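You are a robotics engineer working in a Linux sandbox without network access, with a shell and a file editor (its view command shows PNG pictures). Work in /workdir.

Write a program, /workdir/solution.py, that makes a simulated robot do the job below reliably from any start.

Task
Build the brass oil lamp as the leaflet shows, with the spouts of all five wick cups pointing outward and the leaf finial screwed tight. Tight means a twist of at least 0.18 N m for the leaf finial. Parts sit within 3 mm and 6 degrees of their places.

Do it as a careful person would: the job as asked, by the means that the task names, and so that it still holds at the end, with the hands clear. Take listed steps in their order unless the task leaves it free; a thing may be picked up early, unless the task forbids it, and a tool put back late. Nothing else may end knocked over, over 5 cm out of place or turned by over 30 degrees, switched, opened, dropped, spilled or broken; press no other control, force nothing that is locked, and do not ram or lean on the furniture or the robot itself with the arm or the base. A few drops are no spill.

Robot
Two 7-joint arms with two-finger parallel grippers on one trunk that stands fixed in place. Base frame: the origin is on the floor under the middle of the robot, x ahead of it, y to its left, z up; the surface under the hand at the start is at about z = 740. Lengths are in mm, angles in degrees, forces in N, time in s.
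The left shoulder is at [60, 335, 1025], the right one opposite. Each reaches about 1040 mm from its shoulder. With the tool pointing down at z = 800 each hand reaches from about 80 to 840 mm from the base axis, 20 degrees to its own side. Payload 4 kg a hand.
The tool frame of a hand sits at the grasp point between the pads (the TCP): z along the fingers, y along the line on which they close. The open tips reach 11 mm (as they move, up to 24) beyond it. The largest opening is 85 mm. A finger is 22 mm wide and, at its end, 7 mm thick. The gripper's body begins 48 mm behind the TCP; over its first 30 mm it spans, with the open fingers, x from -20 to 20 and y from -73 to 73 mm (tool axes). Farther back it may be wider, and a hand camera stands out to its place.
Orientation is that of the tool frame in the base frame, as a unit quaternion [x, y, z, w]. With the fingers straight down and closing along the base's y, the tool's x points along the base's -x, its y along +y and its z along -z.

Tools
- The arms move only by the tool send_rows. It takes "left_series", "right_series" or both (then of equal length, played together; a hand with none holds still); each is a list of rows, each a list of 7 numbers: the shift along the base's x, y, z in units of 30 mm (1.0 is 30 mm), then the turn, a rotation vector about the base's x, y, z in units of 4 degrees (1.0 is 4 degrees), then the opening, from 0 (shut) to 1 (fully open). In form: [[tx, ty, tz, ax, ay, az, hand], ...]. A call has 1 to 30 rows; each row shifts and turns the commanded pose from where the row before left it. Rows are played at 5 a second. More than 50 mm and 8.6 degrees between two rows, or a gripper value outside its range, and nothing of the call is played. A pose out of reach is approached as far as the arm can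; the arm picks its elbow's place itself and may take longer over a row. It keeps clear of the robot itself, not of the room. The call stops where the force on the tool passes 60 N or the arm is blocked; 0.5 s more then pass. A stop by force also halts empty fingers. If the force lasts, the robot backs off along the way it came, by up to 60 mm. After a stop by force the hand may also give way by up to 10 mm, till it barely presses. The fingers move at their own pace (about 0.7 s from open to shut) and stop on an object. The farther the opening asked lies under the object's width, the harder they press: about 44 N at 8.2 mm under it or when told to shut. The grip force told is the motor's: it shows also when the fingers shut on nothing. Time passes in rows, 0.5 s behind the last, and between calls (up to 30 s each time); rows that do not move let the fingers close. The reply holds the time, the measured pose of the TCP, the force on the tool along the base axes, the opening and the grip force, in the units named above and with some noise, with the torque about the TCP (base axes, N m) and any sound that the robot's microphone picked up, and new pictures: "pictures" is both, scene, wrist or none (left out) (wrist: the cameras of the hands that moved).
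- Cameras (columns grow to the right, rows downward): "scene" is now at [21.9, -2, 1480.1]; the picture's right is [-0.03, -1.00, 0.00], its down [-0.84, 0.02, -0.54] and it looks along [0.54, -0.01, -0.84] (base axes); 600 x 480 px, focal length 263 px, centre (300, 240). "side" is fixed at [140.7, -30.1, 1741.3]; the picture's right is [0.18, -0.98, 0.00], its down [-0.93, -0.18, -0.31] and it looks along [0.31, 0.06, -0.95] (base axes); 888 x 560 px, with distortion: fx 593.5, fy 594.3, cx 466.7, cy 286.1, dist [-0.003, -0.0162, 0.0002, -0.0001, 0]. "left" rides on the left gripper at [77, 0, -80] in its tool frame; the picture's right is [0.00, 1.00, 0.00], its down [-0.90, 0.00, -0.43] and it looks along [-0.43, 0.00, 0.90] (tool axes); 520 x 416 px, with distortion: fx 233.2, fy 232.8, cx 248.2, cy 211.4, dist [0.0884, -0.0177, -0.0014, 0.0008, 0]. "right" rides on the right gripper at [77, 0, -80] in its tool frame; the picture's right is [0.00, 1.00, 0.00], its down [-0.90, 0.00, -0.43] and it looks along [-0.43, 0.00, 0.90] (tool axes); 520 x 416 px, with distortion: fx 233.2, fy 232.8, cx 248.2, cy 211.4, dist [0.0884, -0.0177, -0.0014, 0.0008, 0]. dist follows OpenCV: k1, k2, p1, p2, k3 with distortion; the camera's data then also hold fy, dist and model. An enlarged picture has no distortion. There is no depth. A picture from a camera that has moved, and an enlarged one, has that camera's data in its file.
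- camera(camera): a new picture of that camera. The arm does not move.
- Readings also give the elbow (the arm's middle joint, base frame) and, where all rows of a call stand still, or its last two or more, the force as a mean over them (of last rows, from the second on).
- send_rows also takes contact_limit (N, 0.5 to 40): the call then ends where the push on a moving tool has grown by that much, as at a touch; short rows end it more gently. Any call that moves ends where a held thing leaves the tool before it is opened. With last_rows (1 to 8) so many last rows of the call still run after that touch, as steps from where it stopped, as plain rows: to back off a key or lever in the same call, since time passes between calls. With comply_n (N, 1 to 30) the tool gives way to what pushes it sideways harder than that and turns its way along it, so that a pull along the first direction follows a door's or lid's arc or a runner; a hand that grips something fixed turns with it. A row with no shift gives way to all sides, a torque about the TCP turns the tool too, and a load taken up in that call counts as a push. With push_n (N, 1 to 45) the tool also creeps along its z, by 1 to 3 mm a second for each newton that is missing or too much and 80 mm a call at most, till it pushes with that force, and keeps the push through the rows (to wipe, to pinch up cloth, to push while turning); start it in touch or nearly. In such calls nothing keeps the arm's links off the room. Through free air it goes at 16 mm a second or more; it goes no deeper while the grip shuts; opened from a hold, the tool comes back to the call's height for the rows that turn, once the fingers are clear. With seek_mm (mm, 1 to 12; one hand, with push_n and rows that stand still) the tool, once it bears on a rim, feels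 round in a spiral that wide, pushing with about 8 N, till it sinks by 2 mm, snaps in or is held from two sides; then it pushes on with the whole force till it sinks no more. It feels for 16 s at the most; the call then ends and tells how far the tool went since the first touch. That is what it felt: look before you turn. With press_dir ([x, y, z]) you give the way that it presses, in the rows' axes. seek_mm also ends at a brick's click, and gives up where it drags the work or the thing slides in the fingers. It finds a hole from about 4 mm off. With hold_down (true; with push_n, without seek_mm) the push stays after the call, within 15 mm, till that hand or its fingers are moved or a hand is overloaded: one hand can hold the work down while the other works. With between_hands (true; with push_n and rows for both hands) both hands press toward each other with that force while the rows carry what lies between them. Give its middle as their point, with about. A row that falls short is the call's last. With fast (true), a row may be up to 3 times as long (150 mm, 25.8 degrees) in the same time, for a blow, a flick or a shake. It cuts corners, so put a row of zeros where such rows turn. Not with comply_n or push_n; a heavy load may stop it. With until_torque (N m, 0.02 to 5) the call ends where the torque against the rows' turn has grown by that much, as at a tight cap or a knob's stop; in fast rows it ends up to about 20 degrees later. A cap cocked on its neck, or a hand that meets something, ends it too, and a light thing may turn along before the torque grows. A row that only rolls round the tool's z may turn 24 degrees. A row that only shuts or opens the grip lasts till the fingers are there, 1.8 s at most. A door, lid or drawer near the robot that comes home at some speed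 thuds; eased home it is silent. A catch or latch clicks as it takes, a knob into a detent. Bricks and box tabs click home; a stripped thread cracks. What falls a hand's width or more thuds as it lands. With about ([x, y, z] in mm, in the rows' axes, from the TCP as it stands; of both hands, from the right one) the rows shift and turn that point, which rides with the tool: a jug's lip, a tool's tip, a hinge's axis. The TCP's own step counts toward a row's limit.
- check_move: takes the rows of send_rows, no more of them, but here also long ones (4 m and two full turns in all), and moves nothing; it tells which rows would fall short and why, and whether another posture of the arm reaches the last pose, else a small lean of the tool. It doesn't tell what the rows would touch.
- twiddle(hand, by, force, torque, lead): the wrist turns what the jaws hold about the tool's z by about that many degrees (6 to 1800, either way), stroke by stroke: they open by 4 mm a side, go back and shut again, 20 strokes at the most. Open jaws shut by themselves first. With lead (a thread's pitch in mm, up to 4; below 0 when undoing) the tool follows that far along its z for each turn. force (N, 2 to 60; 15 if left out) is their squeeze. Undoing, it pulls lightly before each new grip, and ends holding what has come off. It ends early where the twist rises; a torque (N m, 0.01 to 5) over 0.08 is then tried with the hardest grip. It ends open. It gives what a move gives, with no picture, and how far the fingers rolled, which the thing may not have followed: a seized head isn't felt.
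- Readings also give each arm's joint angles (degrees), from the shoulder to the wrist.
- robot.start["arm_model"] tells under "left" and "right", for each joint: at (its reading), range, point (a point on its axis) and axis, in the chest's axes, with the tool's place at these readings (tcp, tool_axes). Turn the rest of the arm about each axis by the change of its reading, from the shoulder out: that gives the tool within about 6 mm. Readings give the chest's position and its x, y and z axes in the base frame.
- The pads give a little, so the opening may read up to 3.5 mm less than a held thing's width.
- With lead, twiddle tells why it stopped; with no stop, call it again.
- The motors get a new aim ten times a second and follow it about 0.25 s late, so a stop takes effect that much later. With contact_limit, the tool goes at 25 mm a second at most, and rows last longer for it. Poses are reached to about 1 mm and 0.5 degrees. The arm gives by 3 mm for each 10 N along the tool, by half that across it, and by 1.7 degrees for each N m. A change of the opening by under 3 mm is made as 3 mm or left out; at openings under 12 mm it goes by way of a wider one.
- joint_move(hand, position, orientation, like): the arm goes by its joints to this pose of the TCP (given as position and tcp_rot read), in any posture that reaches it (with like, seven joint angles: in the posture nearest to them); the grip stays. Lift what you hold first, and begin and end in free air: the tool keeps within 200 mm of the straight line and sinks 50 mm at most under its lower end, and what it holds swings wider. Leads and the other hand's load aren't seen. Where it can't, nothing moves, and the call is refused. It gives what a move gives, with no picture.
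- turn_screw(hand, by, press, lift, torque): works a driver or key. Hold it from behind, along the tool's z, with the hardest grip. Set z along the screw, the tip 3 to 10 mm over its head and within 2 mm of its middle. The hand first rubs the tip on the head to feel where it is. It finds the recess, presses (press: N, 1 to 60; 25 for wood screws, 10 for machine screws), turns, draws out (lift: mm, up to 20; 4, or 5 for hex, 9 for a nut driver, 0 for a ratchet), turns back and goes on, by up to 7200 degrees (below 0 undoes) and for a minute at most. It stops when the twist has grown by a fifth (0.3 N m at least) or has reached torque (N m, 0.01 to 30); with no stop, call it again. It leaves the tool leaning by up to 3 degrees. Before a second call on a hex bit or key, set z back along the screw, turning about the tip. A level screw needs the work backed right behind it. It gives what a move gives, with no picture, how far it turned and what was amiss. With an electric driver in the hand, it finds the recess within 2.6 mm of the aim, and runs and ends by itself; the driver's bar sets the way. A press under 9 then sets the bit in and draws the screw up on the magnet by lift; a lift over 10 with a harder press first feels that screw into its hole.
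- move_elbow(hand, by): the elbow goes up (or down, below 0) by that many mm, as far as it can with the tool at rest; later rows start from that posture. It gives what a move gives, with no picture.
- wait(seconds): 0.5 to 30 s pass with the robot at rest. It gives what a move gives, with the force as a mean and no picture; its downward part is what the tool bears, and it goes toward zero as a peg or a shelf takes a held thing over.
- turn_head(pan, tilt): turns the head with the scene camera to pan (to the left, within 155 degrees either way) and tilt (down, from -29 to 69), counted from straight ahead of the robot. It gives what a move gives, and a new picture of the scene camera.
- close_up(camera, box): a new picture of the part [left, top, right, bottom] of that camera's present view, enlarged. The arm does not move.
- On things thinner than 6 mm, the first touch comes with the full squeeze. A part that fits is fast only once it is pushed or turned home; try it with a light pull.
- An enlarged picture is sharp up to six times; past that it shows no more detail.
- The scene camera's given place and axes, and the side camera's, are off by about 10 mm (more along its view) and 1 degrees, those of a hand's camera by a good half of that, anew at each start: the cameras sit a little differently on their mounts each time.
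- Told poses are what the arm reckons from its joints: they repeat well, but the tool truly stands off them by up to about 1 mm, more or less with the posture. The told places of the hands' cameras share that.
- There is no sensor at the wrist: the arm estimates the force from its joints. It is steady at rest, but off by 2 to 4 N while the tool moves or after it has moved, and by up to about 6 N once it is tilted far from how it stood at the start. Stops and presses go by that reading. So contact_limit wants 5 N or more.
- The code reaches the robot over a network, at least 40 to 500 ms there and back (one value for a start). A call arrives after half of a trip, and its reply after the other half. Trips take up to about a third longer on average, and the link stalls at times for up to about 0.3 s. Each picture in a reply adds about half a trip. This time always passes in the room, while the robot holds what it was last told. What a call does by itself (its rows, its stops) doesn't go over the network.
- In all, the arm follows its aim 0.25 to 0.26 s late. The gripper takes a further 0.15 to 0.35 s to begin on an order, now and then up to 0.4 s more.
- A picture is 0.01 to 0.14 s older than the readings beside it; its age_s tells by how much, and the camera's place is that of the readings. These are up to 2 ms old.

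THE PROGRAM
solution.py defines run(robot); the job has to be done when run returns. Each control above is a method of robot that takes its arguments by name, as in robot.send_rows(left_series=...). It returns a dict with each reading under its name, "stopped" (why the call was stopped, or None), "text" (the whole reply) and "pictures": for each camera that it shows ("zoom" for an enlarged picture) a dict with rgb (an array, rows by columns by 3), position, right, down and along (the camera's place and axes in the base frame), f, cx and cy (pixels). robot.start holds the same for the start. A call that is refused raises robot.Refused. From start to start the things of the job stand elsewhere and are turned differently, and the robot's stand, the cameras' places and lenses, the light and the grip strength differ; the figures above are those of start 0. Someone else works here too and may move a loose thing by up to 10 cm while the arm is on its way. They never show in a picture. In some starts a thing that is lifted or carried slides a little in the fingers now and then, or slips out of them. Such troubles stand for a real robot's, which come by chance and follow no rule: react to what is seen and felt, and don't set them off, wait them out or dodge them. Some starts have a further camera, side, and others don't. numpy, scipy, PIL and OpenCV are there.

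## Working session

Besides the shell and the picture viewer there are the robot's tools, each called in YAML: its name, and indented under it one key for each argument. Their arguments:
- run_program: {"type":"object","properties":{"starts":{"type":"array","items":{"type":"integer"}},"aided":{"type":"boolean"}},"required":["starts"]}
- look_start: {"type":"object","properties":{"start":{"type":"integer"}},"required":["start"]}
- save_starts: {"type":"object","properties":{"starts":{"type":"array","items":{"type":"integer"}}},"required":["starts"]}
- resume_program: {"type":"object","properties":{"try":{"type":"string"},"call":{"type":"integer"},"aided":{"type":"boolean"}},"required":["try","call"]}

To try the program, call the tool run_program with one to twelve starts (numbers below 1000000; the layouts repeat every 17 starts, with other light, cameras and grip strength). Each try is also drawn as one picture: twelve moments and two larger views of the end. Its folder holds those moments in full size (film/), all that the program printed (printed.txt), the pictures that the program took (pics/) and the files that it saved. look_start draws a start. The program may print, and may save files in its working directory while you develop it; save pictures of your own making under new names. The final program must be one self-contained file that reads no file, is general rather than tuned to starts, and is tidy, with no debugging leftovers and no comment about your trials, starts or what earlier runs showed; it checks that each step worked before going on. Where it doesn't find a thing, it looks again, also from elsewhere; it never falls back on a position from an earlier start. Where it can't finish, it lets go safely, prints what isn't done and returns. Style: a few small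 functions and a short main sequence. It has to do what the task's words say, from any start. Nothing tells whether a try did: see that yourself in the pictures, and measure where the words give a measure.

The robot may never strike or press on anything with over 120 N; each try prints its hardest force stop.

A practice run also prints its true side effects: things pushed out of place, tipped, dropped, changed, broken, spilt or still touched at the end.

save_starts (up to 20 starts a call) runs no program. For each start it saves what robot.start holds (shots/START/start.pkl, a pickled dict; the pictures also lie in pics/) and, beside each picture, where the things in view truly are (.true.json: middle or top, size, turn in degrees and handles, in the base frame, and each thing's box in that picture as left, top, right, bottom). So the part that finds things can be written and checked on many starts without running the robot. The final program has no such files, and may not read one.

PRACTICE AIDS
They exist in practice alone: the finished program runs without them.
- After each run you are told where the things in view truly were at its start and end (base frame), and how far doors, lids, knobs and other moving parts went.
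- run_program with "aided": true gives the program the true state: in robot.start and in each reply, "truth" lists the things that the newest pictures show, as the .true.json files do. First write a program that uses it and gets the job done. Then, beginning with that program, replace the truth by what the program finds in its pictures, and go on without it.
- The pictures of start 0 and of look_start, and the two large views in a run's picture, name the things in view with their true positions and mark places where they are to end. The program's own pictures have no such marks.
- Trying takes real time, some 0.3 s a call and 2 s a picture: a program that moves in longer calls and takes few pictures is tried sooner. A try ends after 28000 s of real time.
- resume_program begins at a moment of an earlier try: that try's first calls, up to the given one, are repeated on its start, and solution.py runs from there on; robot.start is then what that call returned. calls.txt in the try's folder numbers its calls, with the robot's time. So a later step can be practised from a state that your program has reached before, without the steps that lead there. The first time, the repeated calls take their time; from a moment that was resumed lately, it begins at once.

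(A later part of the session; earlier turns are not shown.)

```bash
cd /workdir; cat > dev.py <<'E'
import numpy as np, pickle, time
from scipy.spatial.transform import Rotation as Rot
SH={'left':np.array([60,335,1025.]),'right':np.array([60,-335,1025.])}
CAM=np.array([77,0,-80.]); CAMR=np.array([[0,1,0],[-.9028,0,-.43],[-.43,0,.9028]]).T
def pose(r,h): return np.array(r[h+'_position'],float), Rot.from_quat(r[h+'_tcp_rot']).as_matrix()
def frame(yaw,tilt=0):
    """camera side toward yaw; tilt>0: wrist leans toward camera side"""
    return Rot.from_euler('ZY',[yaw,180+tilt],degrees=True).as_matrix()@np.diag([-1,-1,1.])
def angles(R):
    yaw=np.degrees(np.arctan2(R[0,1],-R[1,1])); u=np.array([np.cos(np.radians(yaw)),np.sin(np.radians(yaw)),0])
    return yaw,np.degrees(np.arctan2(-R[:,2]@u,-R[2,2]))
def wrap(a): return (a+180)%360-180
def az(h,p): return np.degrees(np.arctan2(p[1]-SH[h][1],p[0]-SH[h][0]))
class D:
    def __init__(s,robot):
        s.robot=robot; s.r=robot.start; s.open={h:min(1,s.r[h+'_opening']/85) for h in('left','right')}; s.log=[]
    def rows(s,h,rows,**k):
        s.r=s.robot.send_rows(**{h+'_series':[list(map(float,x)) for x in rows]},**k); return s.r
    def yaw(s,h):
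        p,R=pose(s.r,h); y,t=angles(R); j=s.r[h+'_joint angles']
        g=az(h,p)+(-j[6] if h=='left' else -j[6]*SG)
        return g+wrap(y-g),t
    def go(s,h,p=None,yaw=None,tilt=None,o=None,step=40,**k):
        p0,R0=pose(s.r,h); y0,t0=s.yaw(h)
        p=p0 if p is None else np.array(p,float)
        y=y0 if yaw is None else az(h,p)+wrap(yaw-az(h,p)); t=t0 if tilt is None else tilt
        if yaw is not None and abs(wrap(y-y0))<15: y=y0+wrap(y-y0)
        if o is not None: s.open[h]=o/85
        n=int(max(1,np.ceil(np.linalg.norm(p-p0)/step),np.ceil(np.hypot(y-y0,t-t0)/7.5)))
        rows=[]; Rp=R0
        for i in range(1,n+1):
            R=frame(y0+(y-y0)*i/n,t0+(t-t0)*i/n)
            rows.append([*((p-p0)/n/30),*(Rot.from_matrix(R@Rp.T).as_rotvec(degrees=True)/4),s.open[h]]); Rp=R
        for i in range(0,n,30):
            s.rows(h,rows[i:i+30],**k)
            if s.r['stopped']: print('STOP',s.r['stopped']); break
        e=np.linalg.norm(pose(s.r,h)[0]-p)
        if e>3 and not k: print('off by',round(e,1),p.round(),y,t)
        return s.r
    def hop(s,h,p,yaw,tilt,z=1020,**k):
        p0=pose(s.r,h)[0]
        if p0[2]<z-3: s.go(h,[p0[0],p0[1],z])
        s.go(h,[p[0],p[1],max(z,p[2])],yaw,tilt,**k); s.go(h,p,yaw,tilt)
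    def grip(s,h,o):
        s.open[h]=o/85; return s.rows(h,[[0,0,0,0,0,0,o/85]])
    def show(s,h,tag=''):
        r=s.r; print(tag,h[0],r['t'],r[h+'_position'],np.round(s.yaw(h),1),'F',r[h+'_ft_force'],'T',r[h+'_wrist_torque'],'o',r[h+'_opening'],r[h+'_gripper_force'],'j',np.round(r[h+'_joint angles']).astype(int),r['stopped'])
    def zoom(s,h,P,rad,tag=''):
        """close-up round world point P"""
        p,R=pose(s.r,h); c=s.robot.start['pictures'].get(h) or s.cam[h]
        q=(R@CAMR).T@(np.array(P)-p-R@CAM); x=q[:2]/q[2]; x=x*(1+c['dist'][0]*(x@x)+c['dist'][1]*(x@x)**2)
        H,W=c['rgb'].shape[:2]; u=x*c['f']+[c['cx'],c['cy']]; w=min(H/2,max(H/12,rad/q[2]*c['f']))
        hw=np.array([w*W/H,w]); u=np.clip(u,hw,[W,H]-hw)
        r=s.robot.close_up(camera=h,box=[float(v) for v in(*(u-hw),*(u+hw))])
        pic=dict(r['pictures']['zoom'],hand=h,p=p,R=R,tag=tag,truth=r.get('truth'),opening=s.r[h+'_opening']); s.log.append(pic); return pic
    def viewpose(s,P,yaw,el,dist,off=10):
        """tool pose so that P is seen from azimuth yaw/elevation el, off degrees above image centre"""
        tilt=64.5+off-el; R=frame(yaw,tilt); a,e=np.radians([yaw,el])
        C=np.array(P)+dist*np.array([np.cos(a)*np.cos(e),np.sin(a)*np.cos(e),np.sin(e)])
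        return C-R@CAM,yaw,tilt
    def save(s): pickle.dump(s.log,open('log.pkl','wb'))
SG=-1
E
python3 - <<'E'
import sys; sys.path.insert(0,'/workdir')
from dev import *
print(angles(frame(130,25)),angles(frame(-30,-50)))
for s in range(17):
    d=pickle.load(open(f'/workdir/shots/{s}/start.pkl','rb'))
    p=d['pictures']
    print(s,[ (c,p[c]['rgb'].shape[:2],p[c]['f'],p[c]['cx'],p[c]['cy']) for c in ('left','scene')],p['left'].get('dist'),p['scene']['position'],d['head pan, tilt'])
    for h in ('left','right'):
        t,R=pose(d,h); c=p[h]
        print('    ',h,t,(R.T@(c['position']-t)).round(1),(R.T@c['along']).round(3),np.round(d[h+'_joint angles']),round(az(h,t)))
E
```

```text
(np.float64(130.0), np.float64(24.999999999999986)) (np.float64(-30.000000000000004), np.float64(-50.00000000000001))
0 [('left', (416, 520), 233.2, 248.2, 211.4), ('scene', (480, 600), 262.9, 300.0, 240.0)] [ 0.0884 -0.0177 -0.0014  0.0008  0.    ] [  21.9   -2.  1480.1] [-1.5, 57.2]
     left [ 520.6  155.1 1014.6] [ 76.7  -0.2 -80. ] [-0.43  -0.     0.903] [ -0.  31. -36.  77.  18.  78. 145.] -21
     right [ 409.5 -209.3 1089.5] [ 77.2  -0.1 -79.9] [-0.43   0.001  0.903] [-22.  13. -51.  89.  10.  83. 150.] 20
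1 [('left', (416, 520), 233.2, 248.2, 211.4), ('scene', (480, 600), 223.7, 300.0, 240.0)] [ 0.0884 -0.0177 -0.0014  0.0008  0.    ] [  31.6    2.6 1491.6] [1.7, 49.2]
     left [ 422.2  184.  1078.3] [ 76.5  -0.3 -80.1] [-0.43   0.002  0.903] [  3.  12. -24.  88.   5.  81. 153.] -23
     right [ 410.5 -207.9 1101.4] [ 77.1  -0.2 -80. ] [-0.43   0.003  0.903] [-30.  17. -65.  86.  16.  86. 144.] 20
2 [('left', (416, 520), 233.2, 248.2, 211.4), ('scene', (480, 600), 284.2, 300.0, 240.0)] [ 0.0884 -0.0177 -0.0014  0.0008  0.    ] [  13.6    8.5 1472.6] [7.0, 62.9]
     left [ 481.1  251.5 1026.3] [ 76.6   0.3 -80.3] [-0.431  0.001  0.902] [-15.  21. -36.  88.  12.  75. 158.] -11
     right [ 448.5 -102.5 1033.2] [ 76.8   0.2 -80. ] [-0.432  0.001  0.902] [  8.  24. -33.  83.  13.  77. 138.] 31
3 [('left', (416, 520), 233.2, 248.2, 211.4), ('scene', (480, 600), 242.8, 300.0, 240.0)] [ 0.0884 -0.0177 -0.0014  0.0008  0.    ] [  24.8   16.7 1483. ] [11.7, 54.2]
     left [ 413.4  200.3 1087.2] [ 76.8   0.6 -80.1] [-0.43  -0.     0.903] [-10.  12. -37.  88.   7.  82. 152.] -21
     right [ 440.6 -131.1 1101.9] [ 76.7   0.  -80. ] [-0.43   0.     0.903] [  6.  19. -31.  76.  10.  87. 144.] 28
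4 [('left', (416, 520), 233.2, 248.2, 211.4), ('scene', (480, 600), 223.5, 300.0, 240.0)] [ 0.0884 -0.0177 -0.0014  0.0008  0.    ] [  28.     5.7 1487.1] [3.9, 52.2]
     left [ 529.   262.8 1006.3] [ 76.7  -0.1 -80.2] [-0.43   0.001  0.903] [-23.  34. -52.  82.  27.  78. 149.] -9
     right [ 442.6 -124.4 1086.6] [ 76.7  -0.2 -80.1] [-0.429  0.001  0.903] [  6.  20. -32.  78.  10.  85. 142.] 29
5 [('left', (416, 520), 233.2, 248.2, 211.4), ('scene', (480, 600), 227.8, 300.0, 240.0)] [ 0.0884 -0.0177 -0.0014  0.0008  0.    ] [  21.7   15.3 1481.3] [11.1, 56.2]
     left [ 469.6  273.8 1058.8] [ 77.3   0.5 -79.9] [-0.431  0.     0.902] [-33.  25. -62.  86.  23.  82. 150.] -8
     right [ 438.4 -138.6 1086.4] [ 76.9   0.5 -79.7] [-0.431 -0.001  0.902] [  3.  18. -34.  80.  10.  84. 144.] 27
6 [('left', (416, 520), 233.2, 248.2, 211.4), ('scene', (480, 600), 290.2, 300.0, 240.0)] [ 0.0884 -0.0177 -0.0014  0.0008  0.    ] [  19.6   21.7 1480.7] [16.1, 56.7]
     left [ 500.1  212.9 1021.3] [ 77.2  -0.2 -80.4] [-0.431  0.002  0.902] [-16.  29. -49.  83.  22.  78. 146.] -16
     right [ 440.1 -134.1 1041.1] [ 77.3  -0.1 -79.9] [-0.432  0.002  0.902] [ -0.  21. -39.  86.  14.  77. 140.] 28
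7 [('left', (416, 520), 233.2, 248.2, 211.4), ('scene', (480, 600), 251.1, 300.0, 240.0)] [ 0.0884 -0.0177 -0.0014  0.0008  0.    ] [  23.4   25.2 1486. ] [17.6, 52.9]
     left [528.7 337.1 998.3] [ 76.5   0.4 -80.3] [-0.431  0.001  0.902] [  31.   30.   51.   86.  -23.   76. -158.] 0
     right [ 527.6 -129.2 1021. ] [ 76.4   0.1 -80. ] [-0.43   0.001  0.903] [  3.  33. -35.  72.  19.  80. 142.] 24
8 [('left', (416, 520), 233.2, 248.2, 211.4), ('scene', (480, 600), 242.2, 300.0, 240.0)] [ 0.0884 -0.0177 -0.0014  0.0008  0.    ] [  30.8   20.7 1493.9] [13.4, 47.7]
     left [ 485.3  244.3 1014.4] [ 77.2   0.5 -80. ] [-0.432 -0.002  0.902] [-17.  24. -41.  89.  16.  74. 154.] -12
     right [ 435.  -149.1 1076.3] [ 77.1   0.  -79.8] [-0.432 -0.001  0.902] [ -4.  19. -41.  83.  12.  83. 142.] 26
9 [('left', (416, 520), 233.2, 248.2, 211.4), ('scene', (480, 600), 292.3, 300.0, 240.0)] [ 0.0884 -0.0177 -0.0014  0.0008  0.    ] [   9.3    7.3 1469.1] [6.4, 65.9]
     left [484.3 246.5 998.2] [ 76.7   0.  -79.9] [-0.431  0.     0.902] [-16.  24. -39.  91.  16.  71. 154.] -12
     right [ 525.4 -136.4 1009.5] [ 76.4   0.1 -79.7] [-0.43   0.001  0.903] [  2.  33. -36.  75.  19.  78. 142.] 23
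10 [('left', (416, 520), 233.2, 248.2, 211.4), ('scene', (480, 600), 243.1, 300.0, 240.0)] [ 0.0884 -0.0177 -0.0014  0.0008  0.    ] [  19.2   25.3 1481.5] [18.6, 56.1]
     left [ 466.6  278.4 1048.6] [ 76.8   0.3 -80.3] [-0.43  -0.002  0.903] [136. -46.  81.  91.  46.  96. 127.] -8
     right [ 451.   -90.7 1103.7] [ 77.    0.2 -79.8] [-0.43  -0.002  0.903] [ 18.  22. -22.  71.   8.  89. 142.] 32
11 [('left', (416, 520), 233.2, 248.2, 211.4), ('scene', (480, 600), 225.1, 300.0, 240.0)] [ 0.0884 -0.0177 -0.0014  0.0008  0.    ] [  16.1   20.7 1477. ] [16.0, 59.4]
     left [ 419.7  345.1 1102.6] [ 76.9  -0.3 -80.2] [-0.43  -0.     0.903] [-58.  34. -97.  88.  34.  96. 144.] 2
     right [ 454.3  -65.5 1095.9] [ 76.8  -0.1 -79.7] [-0.43  -0.001  0.903] [ 21.  24. -20.  68.   8.  89. 140.] 34
12 [('left', (416, 520), 233.2, 248.2, 211.4), ('scene', (480, 600), 241.0, 300.0, 240.0)] [ 0.0884 -0.0177 -0.0014  0.0008  0.    ] [  29.7   -3.2 1489.2] [-2.2, 50.8]
     left [ 493.4  227.6 1036.7] [ 76.7   0.3 -79.8] [-0.43   0.001  0.903] [ -9.  23. -33.  84.  13.  77. 155.] -14
     right [ 500.  -211.3 1017.5] [ 76.8  -0.  -79.7] [-0.431  0.001  0.902] [-17.  30. -53.  84.  24.  78. 144.] 16
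13 [('left', (416, 520), 233.2, 248.2, 211.4), ('scene', (480, 600), 294.7, 300.0, 240.0)] [ 0.0884 -0.0177 -0.0014  0.0008  0.    ] [  22.3   13.3 1481.6] [9.6, 56.1]
     left [ 442.6  123.7 1090.8] [ 76.8   0.2 -80.2] [-0.431  0.     0.902] [ 13.  18. -22.  78.   7.  85. 145.] -29
     right [ 459.9 -289.1 1049.4] [ 76.8   0.4 -80. ] [-0.431 -0.     0.903] [-43.  36. -85.  89.  36.  88. 138.] 7
14 [('left', (416, 520), 233.2, 248.2, 211.4), ('scene', (480, 600), 281.2, 300.0, 240.0)] [ 0.0884 -0.0177 -0.0014  0.0008  0.    ] [  12.8   31.  1477.6] [24.2, 59.0]
     left [ 409.9  207.9 1104.3] [ 77.2   0.2 -80. ] [-0.431 -0.002  0.902] [-32.  20. -72.  86.  19.  88. 141.] -20
     right [ 430.3 -161.7 1075.6] [ 77.3   0.1 -79.9] [-0.431 -0.003  0.902] [ -8.  18. -45.  85.  13.  82. 143.] 25
15 [('left', (416, 520), 233.2, 248.2, 211.4), ('scene', (480, 600), 271.3, 300.0, 240.0)] [ 0.0884 -0.0177 -0.0014  0.0008  0.    ] [ 1.8200e+01 -1.4000e+00  1.4763e+03] [-1.1, 60.0]
     left [ 542.1   36.5 1094.2] [ 76.6  -0.3 -80. ] [-0.43  -0.001  0.903] [ 24.  38. -18.  45.  11.  98. 143.] -32
     right [ 484.  -467.2 1079.1] [ 76.8  -0.3 -79.7] [-0.43  -0.001  0.903] [  20.   25.   62.   80.  -22.   88. -141.] -17
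16 [('left', (416, 520), 233.2, 248.2, 211.4), ('scene', (480, 600), 254.6, 300.0, 240.0)] [ 0.0884 -0.0177 -0.0014  0.0008  0.    ] [  12.1   14.5 1472.3] [12.0, 63.2]
     left [ 466.3  279.2 1068.8] [ 76.8   0.4 -79.8] [-0.432 -0.     0.902] [-33.  23. -59.  85.  20.  83. 153.] -8
     right [ 448.8 -100.3 1092.2] [ 76.8   0.1 -80.1] [-0.432  0.001  0.902] [ 14.  21. -24.  74.   9.  87. 142.] 31
```

```bash
cd /workdir; cat > solution.py <<'E'
import sys,os,time; sys.path.insert(0,'/workdir')
from dev import *
def run(robot):
    d=D(robot)
    d.go('right',[350,-420,1080],-90,0)
    def views(h,name,P,rad,vs):
        for yaw,el,dist in vs:
            p,y,t=d.viewpose(P,yaw,el,dist)
            d.hop(h,p,y,t,z=1000 if name!='foot' else 1050)
            d.rows(h,[[0,0,0,0,0,0,1]])
            d.zoom(h,P,rad,name)
            d.zoom(h,P,1000,'wide')
    h='left'
    views(h,'tall',[403,192,775],38,[(90,22,230),(150,50,220),(30,78,220)])
    views(h,'cup',[476,174,765],33,[(60,22,230),(150,50,220),(-20,78,220)])
    views(h,'bead',[451,112,758],22,[(120,45,220),(20,25,230)])
    views(h,'short',[307,211,753],30,[(90,78,220),(0,30,230),(90,35,230)])
    views(h,'bracket',[646,231,760],80,[(180-10,80,250),(150,25,240),(100,50,240)])
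    views(h,'peg',[646,231,760],30,[(170,22,240)])
    views(h,'foot',[382,-72,840],130,[(90,35,330)])
    d.go(h,[350,420,1080],90,0)
    h='right'
    views(h,'finial',[501,-233,759],36,[(-90,78,220),(-150,30,220),(-60,30,220),(30,35,220)])
    views(h,'saucer',[625,-230,763],50,[(-160,78,230),(-120,22,230),(-90,50,230)])
    views(h,'foot',[382,-72,790],75,[(-60,22,300),(-20,55,330)])
    views(h,'tip',[382,-72,935],22,[(-90,15,200),(0,45,200)])
    d.save()
E
```

```text
(no output)
```

run_program:
  starts: [0]

```text
start 0: the program crashed; ended at 131 s after 79 calls; force stops 0; side effects: none; picture: runs/005_start0/film.png
truly, at the start (base frame, mm): oil lamp foot middle [382.0, -72.0, 847.0], turned 154.0 degrees; tall baluster middle [403.0, 192.0, 775.0], turned -131.0 degrees; five-armed bracket middle [646.0, 231.0, 760.0], turned -179.0 degrees; short baluster middle [307.0, 211.0, 753.0], turned -75.0 degrees; copper drip saucer middle [625.0, -230.0, 763.0], turned -6.0 degrees; fluted bead middle [451.0, 112.0, 758.0], turned 35.0 degrees; spouted wick cup middle [382.0, 121.0, 765.0], turned -176.0 degrees; spouted wick cup middle [523.0, -78.0, 765.0], turned -115.0 degrees; spouted wick cup middle [374.0, -314.0, 765.0], turned -102.0 degrees; spouted wick cup middle [375.0, -239.0, 765.0], turned 56.0 degrees; spouted wick cup middle [476.0, 174.0, 765.0], turned 160.0 degrees; leaf finial middle [501.0, -233.0, 759.0], turned 118.0 degrees; red felt board middle [503.0, -45.0, 745.0], turned -91.0 degrees; leaflet middle [851.0, -81.0, 873.0], turned -99.0 degrees
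truly, at the end (base frame, mm): oil lamp foot middle [382.0, -72.0, 847.0], turned 154.0 degrees; tall baluster middle [403.0, 192.0, 775.0], turned -131.0 degrees; five-armed bracket middle [646.0, 231.0, 760.0], turned -179.0 degrees; short baluster middle [307.0, 211.0, 753.0], turned -75.0 degrees; copper drip saucer middle [625.0, -230.0, 763.0], turned -6.0 degrees; fluted bead middle [451.0, 112.0, 758.0], turned 35.0 degrees; spouted wick cup middle [382.0, 121.0, 765.0], turned -176.0 degrees; spouted wick cup middle [523.0, -78.0, 765.0], turned -115.0 degrees; spouted wick cup middle [374.0, -314.0, 765.0], turned -102.0 degrees; spouted wick cup middle [375.0, -239.0, 765.0], turned 56.0 degrees; spouted wick cup middle [476.0, 174.0, 765.0], turned 160.0 degrees; leaf finial middle [501.0, -233.0, 759.0], turned 118.0 degrees; red felt board middle [503.0, -45.0, 745.0], turned -91.0 degrees
off by 3.2 [ 350. -420. 1080.] -90.0 0
STOP stopped in row 3 (left hand): the arm was blocked (forearm on something outside); the commanded pose is now the measured one
off by 89.0 [403. 295. 874.] 90.00000000000003 52.5
off by 11.4 [ 543.  145. 1000.] 19.99999999999999 49.5
off by 138.3 [ 542.  146. 1000.] 20.30616735906407 49.49008291467235
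off by 20.6 [ 554.  284. 1000.] 150.00000000000003 49.5
Traceback (most recent call last):
  File "solution.py", line 18, in run
    views(h,'bracket',[646,231,760],80,[(180-10,80,250),(150,25,240),(100,50,240)])
    ~~~~~^^^^^^^^^^^^^^^^^^^^^^^^^^^^^^^^^^^^^^^^^^^^^^^^^^^^^^^^^^^^^^^^^^^^^^^^^^
  File "solution.py", line 9, in views
    d.hop(h,p,y,t,z=1000 if name!='foot' else 1050)
    ~~~~~^^^^^^^^^^^^^^^^^^^^^^^^^^^^^^^^^^^^^^^^^^
  File "/workdir/dev.py", line 43, in hop
    s.go(h,[p[0],p[1],max(z,p[2])],yaw,tilt,**k); s.go(h,p,yaw,tilt)
                                                  ~~~~^^^^^^^^^^^^^^
  File "/workdir/dev.py", line 35, in go
    s.rows(h,rows[i:i+30],**k)
    ~~~~~~^^^^^^^^^^^^^^^^^^^^
  File "/workdir/dev.py", line 18, in rows
    s.r=s.robot.send_rows(**{h+'_series':[list(map(float,x)) for x in rows]},**k); return s.r
        ~~~~~~~~~~~~~~~~~^^^^^^^^^^^^^^^^^^^^^^^^^^^^^^^^^^^^^^^^^^^^^^^^^^^^^^^^
Refused: row 1 steps farther than a row can; nothing moved
```

View /workdir/runs/005_start0/film.png

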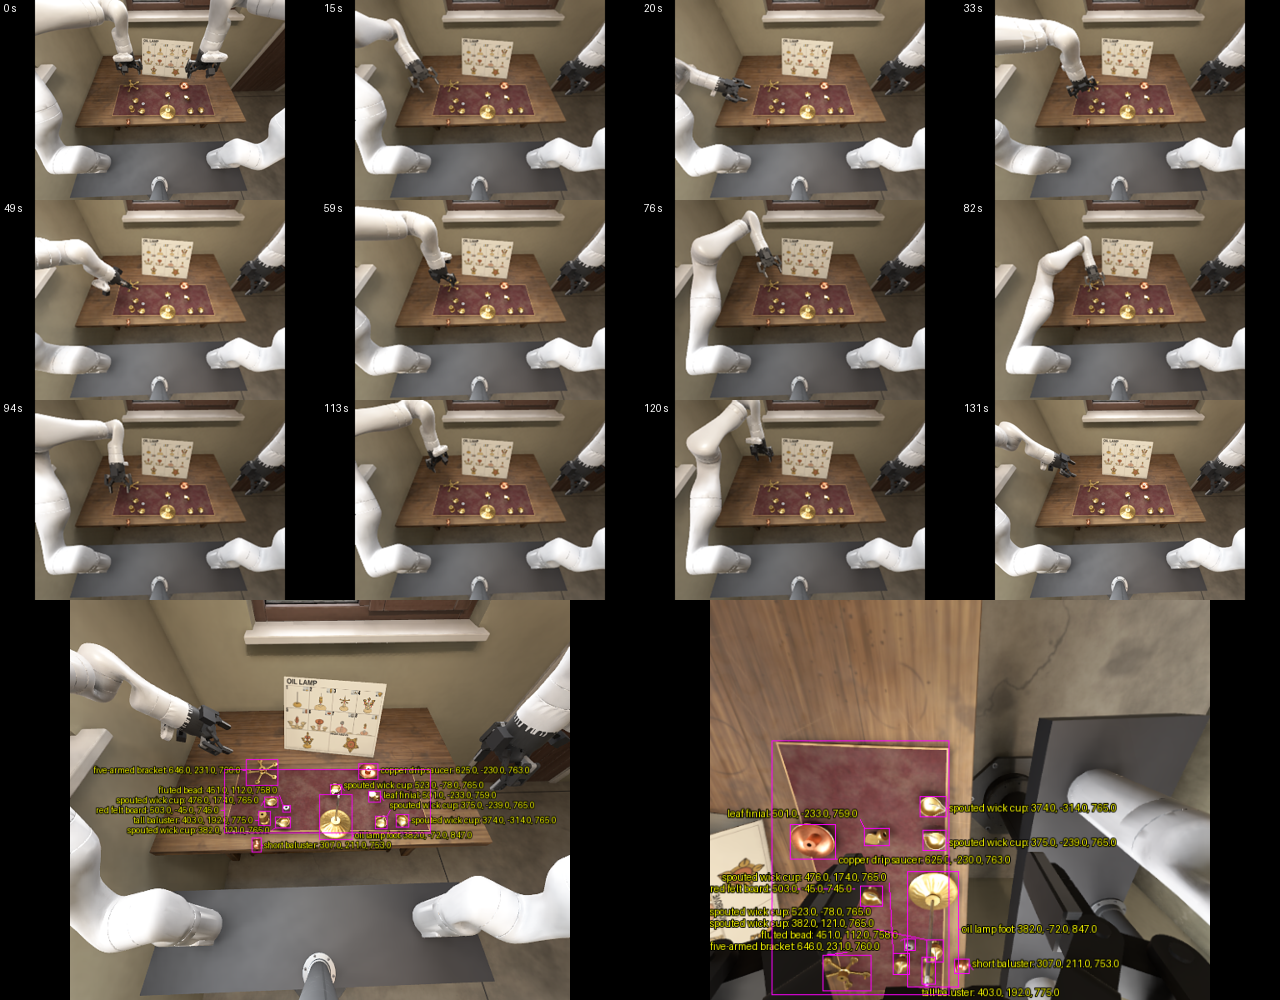

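```bash
cd /workdir; head -30 runs/005_start0/calls.txt | cut -c1-150; ls runs/005_start0/pics | tr '\n' ' '
```

```text
1 6.7 s send_rows
2 8.7 s send_rows
3 15.4 s send_rows
4 17.6 s send_rows
5 18.9 s send_rows
6 19.9 s send_rows
7 20.1 s close_up
8 20.5 s close_up
9 21.6 s send_rows
10 24.8 s send_rows
11 26.3 s send_rows
12 27.2 s send_rows
13 27.5 s close_up
14 27.8 s close_up
15 29.3 s send_rows
16 33.4 s send_rows
17 34.8 s send_rows
18 35.7 s send_rows
19 35.9 s close_up
20 36.3 s close_up
21 37.8 s send_rows
22 40.5 s send_rows
23 42.1 s send_rows
24 43.0 s send_rows
25 43.2 s close_up
26 43.6 s close_up
27 45.3 s send_rows
28 49.0 s send_rows
29 50.4 s send_rows
30 51.3 s send_rows
000_left.json 000_left.png 000_right.json 000_right.png 000_scene.json 000_scene.png 000_side.json 000_side.png 009_zoom.json 009_zoom.png 010_zoom.json 010_zoom.png 017_zoom.json 017_zoom.png 018_zoom.json 018_zoom.png 024_zoom.json 024_zoom.png 025_zoom.json 025_zoom.png 031_zoom.json 031_zoom.png 032_zoom.json 032_zoom.png 038_zoom.json 038_zoom.png 039_zoom.json 039_zoom.png 045_zoom.json 045_zoom.png 046_zoom.json 046_zoom.png 052_zoom.json 052_zoom.png 053_zoom.json 053_zoom.png 059_zoom.json 059_zoom.png 060_zoom.json 060_zoom.png 067_zoom.json 067_zoom.png 068_zoom.json 068_zoom.png 074_zoom.json 074_zoom.png 075_zoom.json 075_zoom.png 081_zoom.json 081_zoom.png 082_zoom.json 082_zoom.png 089_zoom.json 089_zoom.png 090_zoom.json 090_zoom.png 
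```

```bash
cd /workdir; cat >> dev.py <<'E'

UP,FORE,HAND=420.8,314.4,309.5
def ik(h,p,R,sw=0.):
    s=1 if h=='left' else -1
    v=np.array(p)-HAND*R[:,2]-SH[h]; d=np.linalg.norm(v)
    if d>UP+FORE-2: return None
    u=v/d; a=(UP**2-FORE**2+d*d)/(2*d); top=np.array([0,0,1.])-u*u[2]; top/=np.linalg.norm(top)
    c,sn=np.cos(np.radians(sw)),np.sin(np.radians(sw))
    e=a*u+np.sqrt(UP**2-a*a)*(c*top+sn*np.cross(top,u))
    az_=np.arctan2(e[1],e[0]); j2=np.arccos(e[2]/UP)
    if e[:2]@u[:2]<0: az_=np.arctan2(-e[1],-e[0]); j2=-j2
    A=Rot.from_euler('ZY',[az_,j2]); f=A.inv().apply(v-e)
    j3=np.arctan2(f[1],f[0]); j4=np.arccos(f[2]/FORE)
    B=A*Rot.from_euler('ZY',[j3,j4]); w=(B.inv()*Rot.from_matrix(R@np.diag([-1,-1,1.]))).as_euler('ZYZ')
    return np.degrees([-s*az_,j2,s*j3,j4,s*w[0],w[1],s*w[2]]),e+SH[h]
def posture(h,p,R):
    best=None
    for sw in range(-60,61,10):
        q=ik(h,p,R,sw)
        if q is None: return None
        j=q[0]; m=min(170-abs(j[6]),112-j[5],j[5]-10,140-j[3],170-abs(j[4]),170-abs(j[2]))
        c=abs(sw)*.2+max(0,15-m)
        if m>0 and(best is None or c<best[0]): best=(c,j,sw)
    return best
def jg(s,h,p,yaw,tilt):
    R=frame(yaw,tilt); b=posture(h,p,R)
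    if b is None: print('no posture',h,np.round(p),yaw,tilt); return False
    try: s.r=s.robot.joint_move(hand=h,position=list(map(float,p)),orientation=Rot.from_matrix(R).as_quat().tolist(),like=[float(v) for v in b[1]])
    except s.robot.Refused as e: print('refused',np.round(p),yaw,tilt,e); return False
    s.like=b[1]; return True
D.jg=jg
E
cat > solution.py <<'E'
import sys,os,time; sys.path.insert(0,'/workdir')
from dev import *
def run(robot):
    d=D(robot)
    for h,p,y,t in [('right',[350,-420,1080],-90,0),('left',[350,420,1080],90,0),('left',[403,295,900],90,52),('left',[403,150,1000],-100,0),('left',[403,150,1000],120,0),('left',[403,150,1000],-170,20),('left',[400,300,1100],-90,60),('left',[400,200,1000],180,45),('left',[382,-72,900],180,0),('left',[560,0,755],180,0),('left',[500,600,900],90,50)]:
        t0=time.time()
        if d.jg(h,p,y,t): d.show(h,f'{time.time()-t0:.1f}'); print('    like',d.like.round(),d.r[h+'_elbow'])
        if t==60: robot.camera(camera='left')
    print(d.r['text'][-600:])
    d.jg('left',[450,150,1050],0,0)
    robot.turn_head(pan=70,tilt=30)
    robot.turn_head(pan=-70,tilt=30)
E
```

```text
(no output)
```

run_program:
  starts: [0]
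  aided: true

```text
start 0: the program ran to its end; ended at 85 s after 14 calls; force stops 1, the hardest at 94 N; side effects: none; picture: runs/006_start0/film.png
truly, at the start (base frame, mm): oil lamp foot middle [382.0, -72.0, 847.0], turned 154.0 degrees; tall baluster middle [403.0, 192.0, 775.0], turned -131.0 degrees; five-armed bracket middle [646.0, 231.0, 760.0], turned -179.0 degrees; short baluster middle [307.0, 211.0, 753.0], turned -75.0 degrees; copper drip saucer middle [625.0, -230.0, 763.0], turned -6.0 degrees; fluted bead middle [451.0, 112.0, 758.0], turned 35.0 degrees; spouted wick cup middle [382.0, 121.0, 765.0], turned -176.0 degrees; spouted wick cup middle [523.0, -78.0, 765.0], turned -115.0 degrees; spouted wick cup middle [374.0, -314.0, 765.0], turned -102.0 degrees; spouted wick cup middle [375.0, -239.0, 765.0], turned 56.0 degrees; spouted wick cup middle [476.0, 174.0, 765.0], turned 160.0 degrees; leaf finial middle [501.0, -233.0, 759.0], turned 118.0 degrees; red felt board middle [503.0, -45.0, 745.0], turned -91.0 degrees; leaflet middle [851.0, -81.0, 873.0], turned -99.0 degrees
truly, at the end (base frame, mm): oil lamp foot middle [380.0, -69.0, 847.0], turned 152.0 degrees; tall baluster middle [403.0, 192.0, 775.0], turned -131.0 degrees; five-armed bracket middle [646.0, 231.0, 760.0], turned -179.0 degrees; short baluster middle [307.0, 211.0, 753.0], turned -75.0 degrees; copper drip saucer middle [625.0, -230.0, 763.0], turned -6.0 degrees; fluted bead middle [451.0, 112.0, 758.0], turned 35.0 degrees; spouted wick cup middle [382.0, 121.0, 765.0], turned -176.0 degrees; spouted wick cup middle [523.0, -78.0, 765.0], turned -115.0 degrees; spouted wick cup middle [374.0, -314.0, 765.0], turned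 -102.0 degrees; spouted wick cup middle [375.0, -239.0, 765.0], turned 56.0 degrees; spouted wick cup middle [476.0, 174.0, 765.0], turned 160.0 degrees; leaf finial middle [502.0, -234.0, 758.0], turned 118.0 degrees; red felt board middle [503.0, -45.0, 745.0], turned -91.0 degrees
he arm was blocked (forearm on something outside); the commanded pose is now the measured one
    like [-31.  36.   0. 115. -46.  70. -26.] [234.2, 431.1, 1393.8]
3.2 l 33.0 [403.5, 150.3, 1000.4] [-99.8  -0.1] F [0.5, 0.0, 0.7] T [0.02, 0.06, -0.16] o 85.1 0.1 j [ 27  14   0 100   0  67  73] None
    like [28. 14. -0. 99. -0. 67. 72.] [151.1, 289.0, 1434.1]
6.1 l 45.0 [402.8, 150.1, 1000.2] [120.    0.2] F [-0.8, -0.8, -0.4] T [0.08, -0.22, -0.04] o 85.1 0.0 j [  29   13    2  100    0   66 -147] None
    like [  28.   14.    0.   99.    0.   67. -148.] [147.0, 286.8, 1433.9]
7.7 l 59.2 [403.0, 150.0, 1000.2] [-169.9   19.9] F [0.9, 0.4, 0.4] T [-0.08, 0.06, -0.13] o 85.1 0.1 j [ 34   5  -6 114  20  49 118] None
    like [ 40.   5.   0. 114.  20.  50. 118.] [93.0, 314.0, 1444.1]
2.6 l 63.4 [400.0, 299.7, 1100.5] [-90.3  60. ] F [1.7, -1.1, -1.0] T [0.3, 0.15, -0.18] o 85.1 0.0 j [65 27 35 95 35 96 54] None
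    like [67. 29. 38. 93. 33. 95. 56.] [149.1, 158.0, 1397.9]
no posture left [ 400  200 1000] 180 45
4.5 l 68.4 [382.2, -71.9, 900.0] [-179.9   -0.2] F [0.1, -0.6, 0.4] T [0.03, 0.05, -0.04] o 85.1 0.1 j [ 50  36  -2  85   1  60 128] None
    like [ 52.  36.  -0.  84.   0.  60. 128.] [220.8, 147.0, 1368.2]
3.1 l 69.8 [445.6, -73.7, 902.0] [-180.     1.9] F [3.8, 3.5, -2.1] T [-0.44, 0.23, -0.01] o 85.1 0.0 j [ 44  39  -4  78   3  61 132] stopped (left hand): the force on the tool passed its limit at 94 N (the readings are from after the stop); the commanded pose is now the measured one
    like [ 34.  57.   0.  71.  -0.  53. 146.] [252.9, 148.9, 1352.9]
3.9 l 76.7 [579.9, 386.5, 889.1] [21.8 28.3] F [-0.2, -0.4, 0.0] T [0.03, -0.02, 0.18] o 85.1 0.2 j [-24  56  -9  56 -18  93   4] stopped (left hand): the arm was blocked (forearm on something outside); the commanded pose is now the measured one
    like [-53.  63. -11.  49. -24. 105. -44.] [379.0, 476.0, 1258.0]
9, 0.3, -1.1]
right_wrist_torque: [0.04, -0.18, 0.0]
right_opening: 85.1
right_gripper_force: 0.0
right_joint angles: [-26.3, -0.6, -8.8, 100.8, -0.1, 79.7, -72.2]
right_elbow: [52.9, -331.9, 1446.0]
the left forearm leant on something, up to 56 N
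chest position: [-0.3, -0.3, 1024.8]
chest axes: [[1.0, 0.0003, 0.0003], [-0.0003, 1.0, 0.0003], [-0.0003, -0.0003, 1.0]]
head pan, tilt: [-1.5, 57.2]
hardest press of base, trunk or arm so far: 55 N
stops so far: 3, the hardest at 94 N
stopped (left hand): the arm was blocked (forearm on something outside); the commanded pose is now the measured one
```

```bash
cd /workdir; cat > mont.py <<'E'
import sys
from PIL import Image
def mont(files,out,cols=3,scale=1):
    ims=[Image.open(f).convert('RGB') if isinstance(f,str) else Image.fromarray(f) for f in files]
    ims=[m.resize((int(m.width*scale),int(m.height*scale)),Image.LANCZOS) for m in ims]
    w=max(m.width for m in ims); h=max(m.height for m in ims)
    W=Image.new('RGB',(w*cols,h*((len(ims)+cols-1)//cols)))
    for i,m in enumerate(ims): W.paste(m,((i%cols)*w,(i//cols)*h))
    W.save(out)
if __name__=='__main__': mont(sys.argv[4:],sys.argv[1],int(sys.argv[2]),float(sys.argv[3]))
E
ls runs/006_start0/pics/*.png; python3 mont.py pics/m.png 2 1 runs/006_start0/pics/0[1-9]*scene.png; head -5 runs/006_start0/printed.txt; cat runs/006_start0/pics/0[1-9]*scene.json
```

```text
runs/006_start0/pics/000_left.png
runs/006_start0/pics/000_right.png
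runs/006_start0/pics/000_scene.png
runs/006_start0/pics/000_side.png
runs/006_start0/pics/013_left.png
runs/006_start0/pics/020_scene.png
runs/006_start0/pics/021_scene.png
6.0 r 12.0 [350.0, -420.0, 1080.5] [-89.8  -0. ] F [-1.4, 2.0, 1.0] T [-0.23, -0.31, 0.05] o 85.1 0.0 j [-26  -1  -9 101   0  80 -72] None
    like [-16.  -1.   0. 101.   0.  80. -74.] [52.0, -331.9, 1446.2]
6.0 l 23.9 [349.9, 420.0, 1080.2] [90.   0.2] F [1.4, -1.0, 0.1] T [0.13, 0.16, -0.03] o 85.1 0.1 j [-14  -1   3 101   0  80 -72] None
    like [-16.  -1.   0. 101.   0.  80. -74.] [53.1, 333.7, 1446.2]
1.7 l 26.8 [399.0, 306.5, 930.4] [85.3 44. ] F [-0.4, 0.6, 0.8] T [-0.05, -0.04, 0.22] o 85.1 0.1 j [-29  29   0 112 -38  72 -33] stopped (left hand): the arm was blocked (forearm on something outside); the commanded pose is now the measured one
{"position": [-20.6, 97.3, 1523.9], "right": [0.9396, -0.3422, 0.0], "down": [-0.1712, -0.47, -0.8659], "along": [0.2963, 0.8137, -0.5002], "f": 262.9, "cx": 300.0, "cy": 240.0, "age_s": 0.071}{"position": [-20.6, -97.2, 1523.9], "right": [-0.9396, -0.3423, 0.0], "down": [-0.1712, 0.4699, -0.866], "along": [0.2964, -0.8137, -0.5001], "f": 262.9, "cx": 300.0, "cy": 240.0, "age_s": 0.097}
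```

View /workdir/pics/m.png

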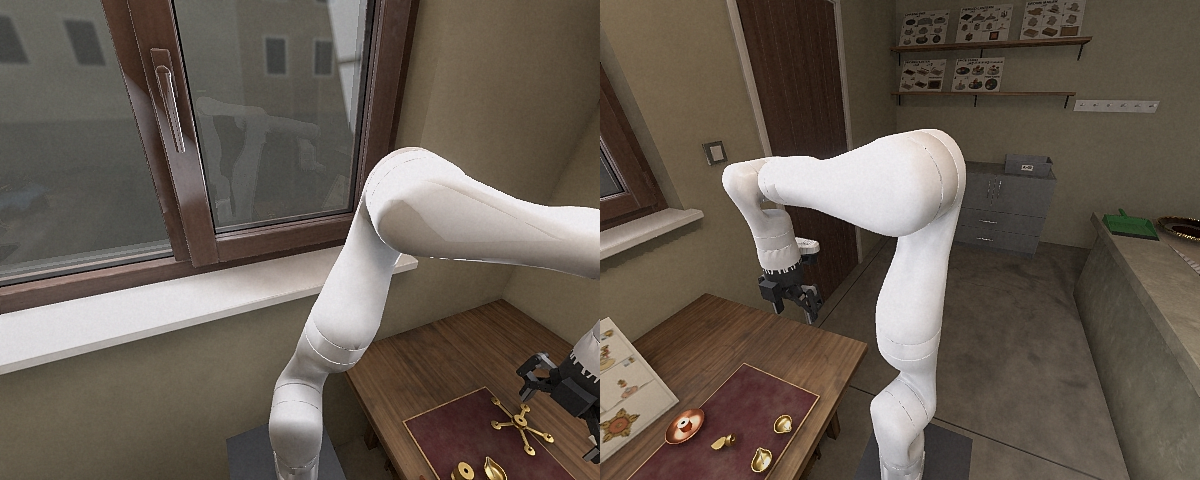

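```bash
cd /workdir; python3 - <<'E'
import json,numpy as np
def ray(f,u,v):
    c=json.load(open(f)); d=np.array(c['along'])+np.array(c['right'])*(u-c['cx'])/c['f']+np.array(c['down'])*(v-c['cy'])/c['f']
    return np.array(c['position']),d
def on(f,u,v,z):
    p,d=ray(f,u,v); return (p+d*(z-p[2])/d[2]).round()
def tri(*rs):
    A=0;b=0
    for p,d in rs:
        d=d/np.linalg.norm(d); M=np.eye(3)-np.outer(d,d); A=A+M; b=b+M@p
    return np.linalg.solve(A,b).round()
f='shots/0/pics/000_scene.json'; g='runs/006_start0/pics/020_scene.json'; s='shots/0/pics/000_side.json'
print('table',on(f,97,303,740),on(f,163,134,740),on(f,508,292,740),on(g,502,299,740),on(g,346,371,740))
print('sill corner',tri(ray(f,41,154),ray(s,69,88)), tri(ray(g,417,259),ray(s,69,88)),tri(ray(f,50,163),ray(g,417,259)))
for s,pts in {1:[(110,319),(474,331)],3:[(117,271),(477,340)],6:[(108,272),(535,374)],14:[(127,213),(540,380)],15:[(97,322)]}.items():
    print(s,[on(f'shots/{s}/pics/000_scene.json',*p,740) for p in pts])
E
python3 -c "
from PIL import Image
Image.open('/workdir/runs/006_start0/pics/013_left.png').save('/workdir/pics/m.png')"; python3 mont.py pics/m.png 2 1 shots/0/pics/000_scene.png shots/0/pics/000_side.png shots/7/pics/000_side.png shots/14/pics/000_side.png
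```

```text
table [297. 580. 740.] [1087.  591.  740.] [ 299. -628.  740.] [1085.  600.  740.] [295. 535. 740.]
sill corner [ 526.  574. 1084.] [ 528.  582. 1082.] [615. 670. 999.]
1 [array([306., 657., 740.]), array([ 302., -561.,  740.])]
3 [array([292., 717., 740.]), array([ 302., -452.,  740.])]
6 [array([232., 652., 740.]), array([ 279., -477.,  740.])]
14 [array([279., 767., 740.]), array([ 298., -460.,  740.])]
15 [array([201., 537., 740.])]
```

View /workdir/pics/m.png

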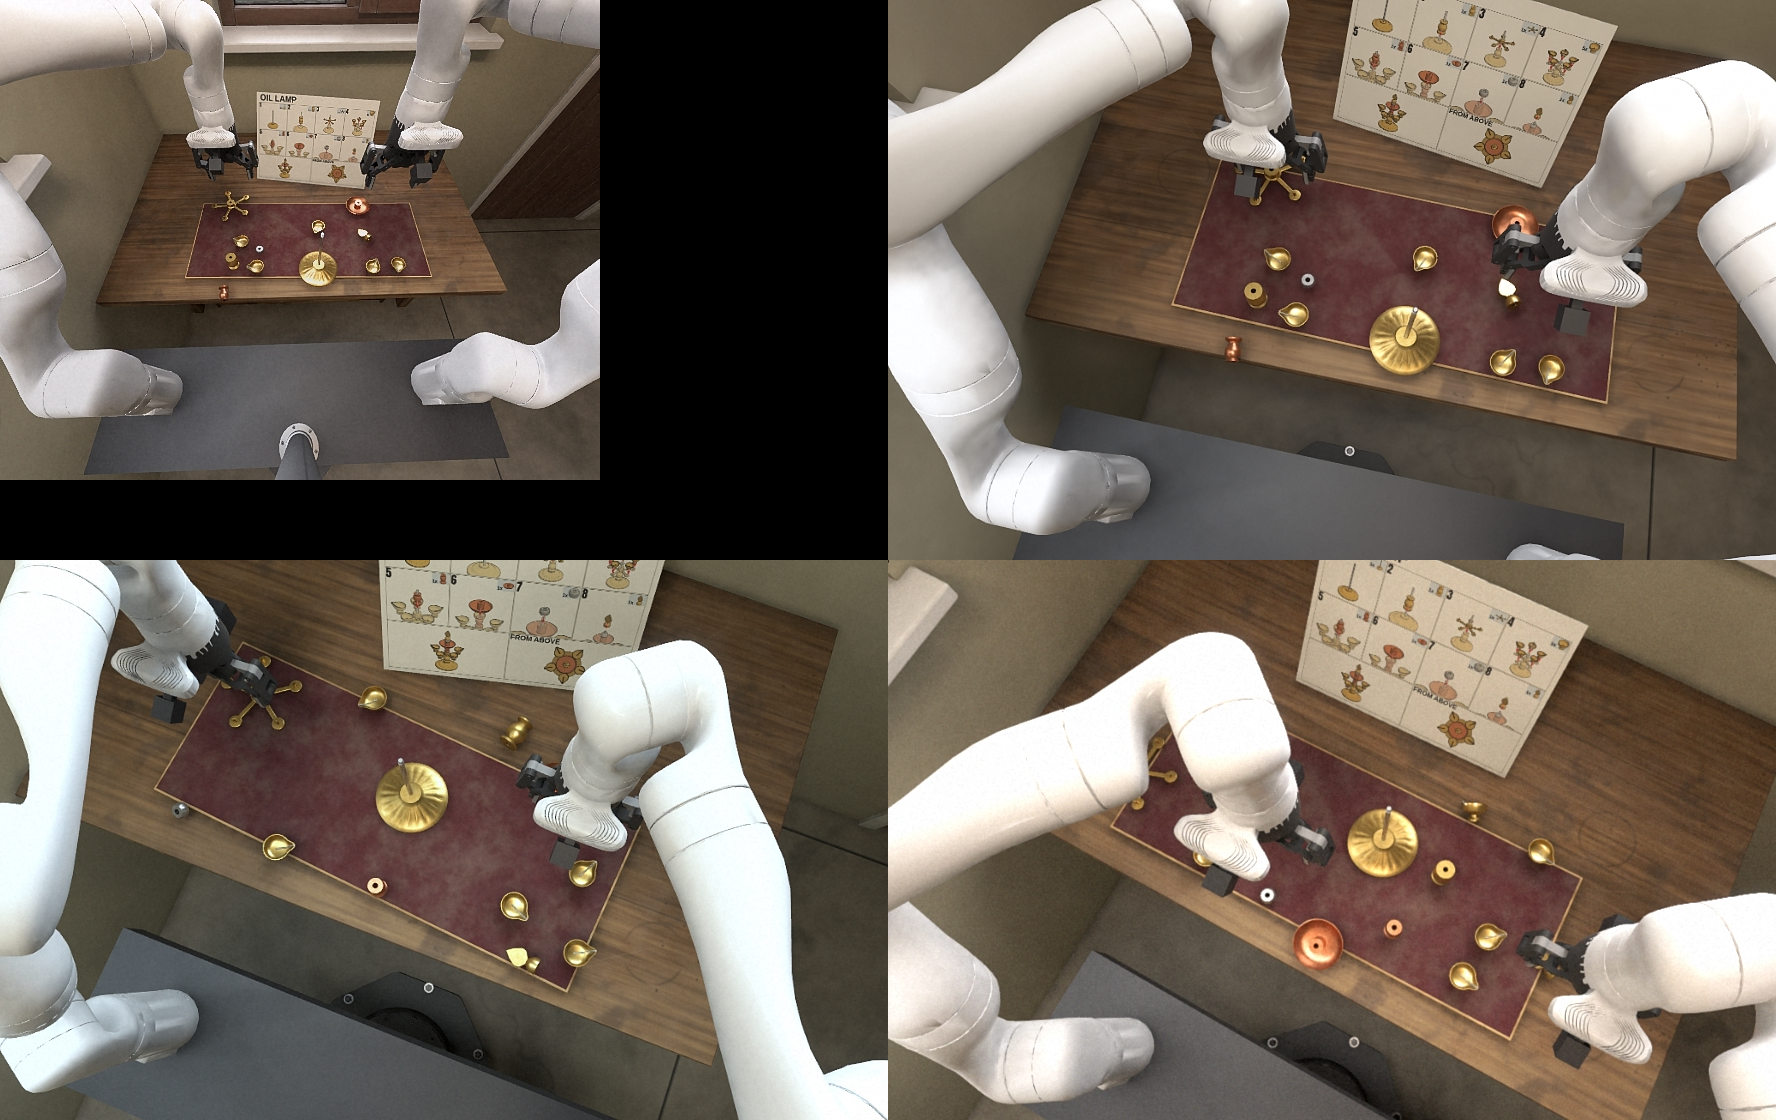

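```bash
cd /workdir
cd runs/005_start0/pics; python3 ../../../mont.py ../../../pics/m.png 4 0.9 009_zoom.png 017_zoom.png 024_zoom.png 031_zoom.png 038_zoom.png 045_zoom.png 052_zoom.png 059_zoom.png 067_zoom.png 074_zoom.png 081_zoom.png 089_zoom.png
```

```text
(no output)
```

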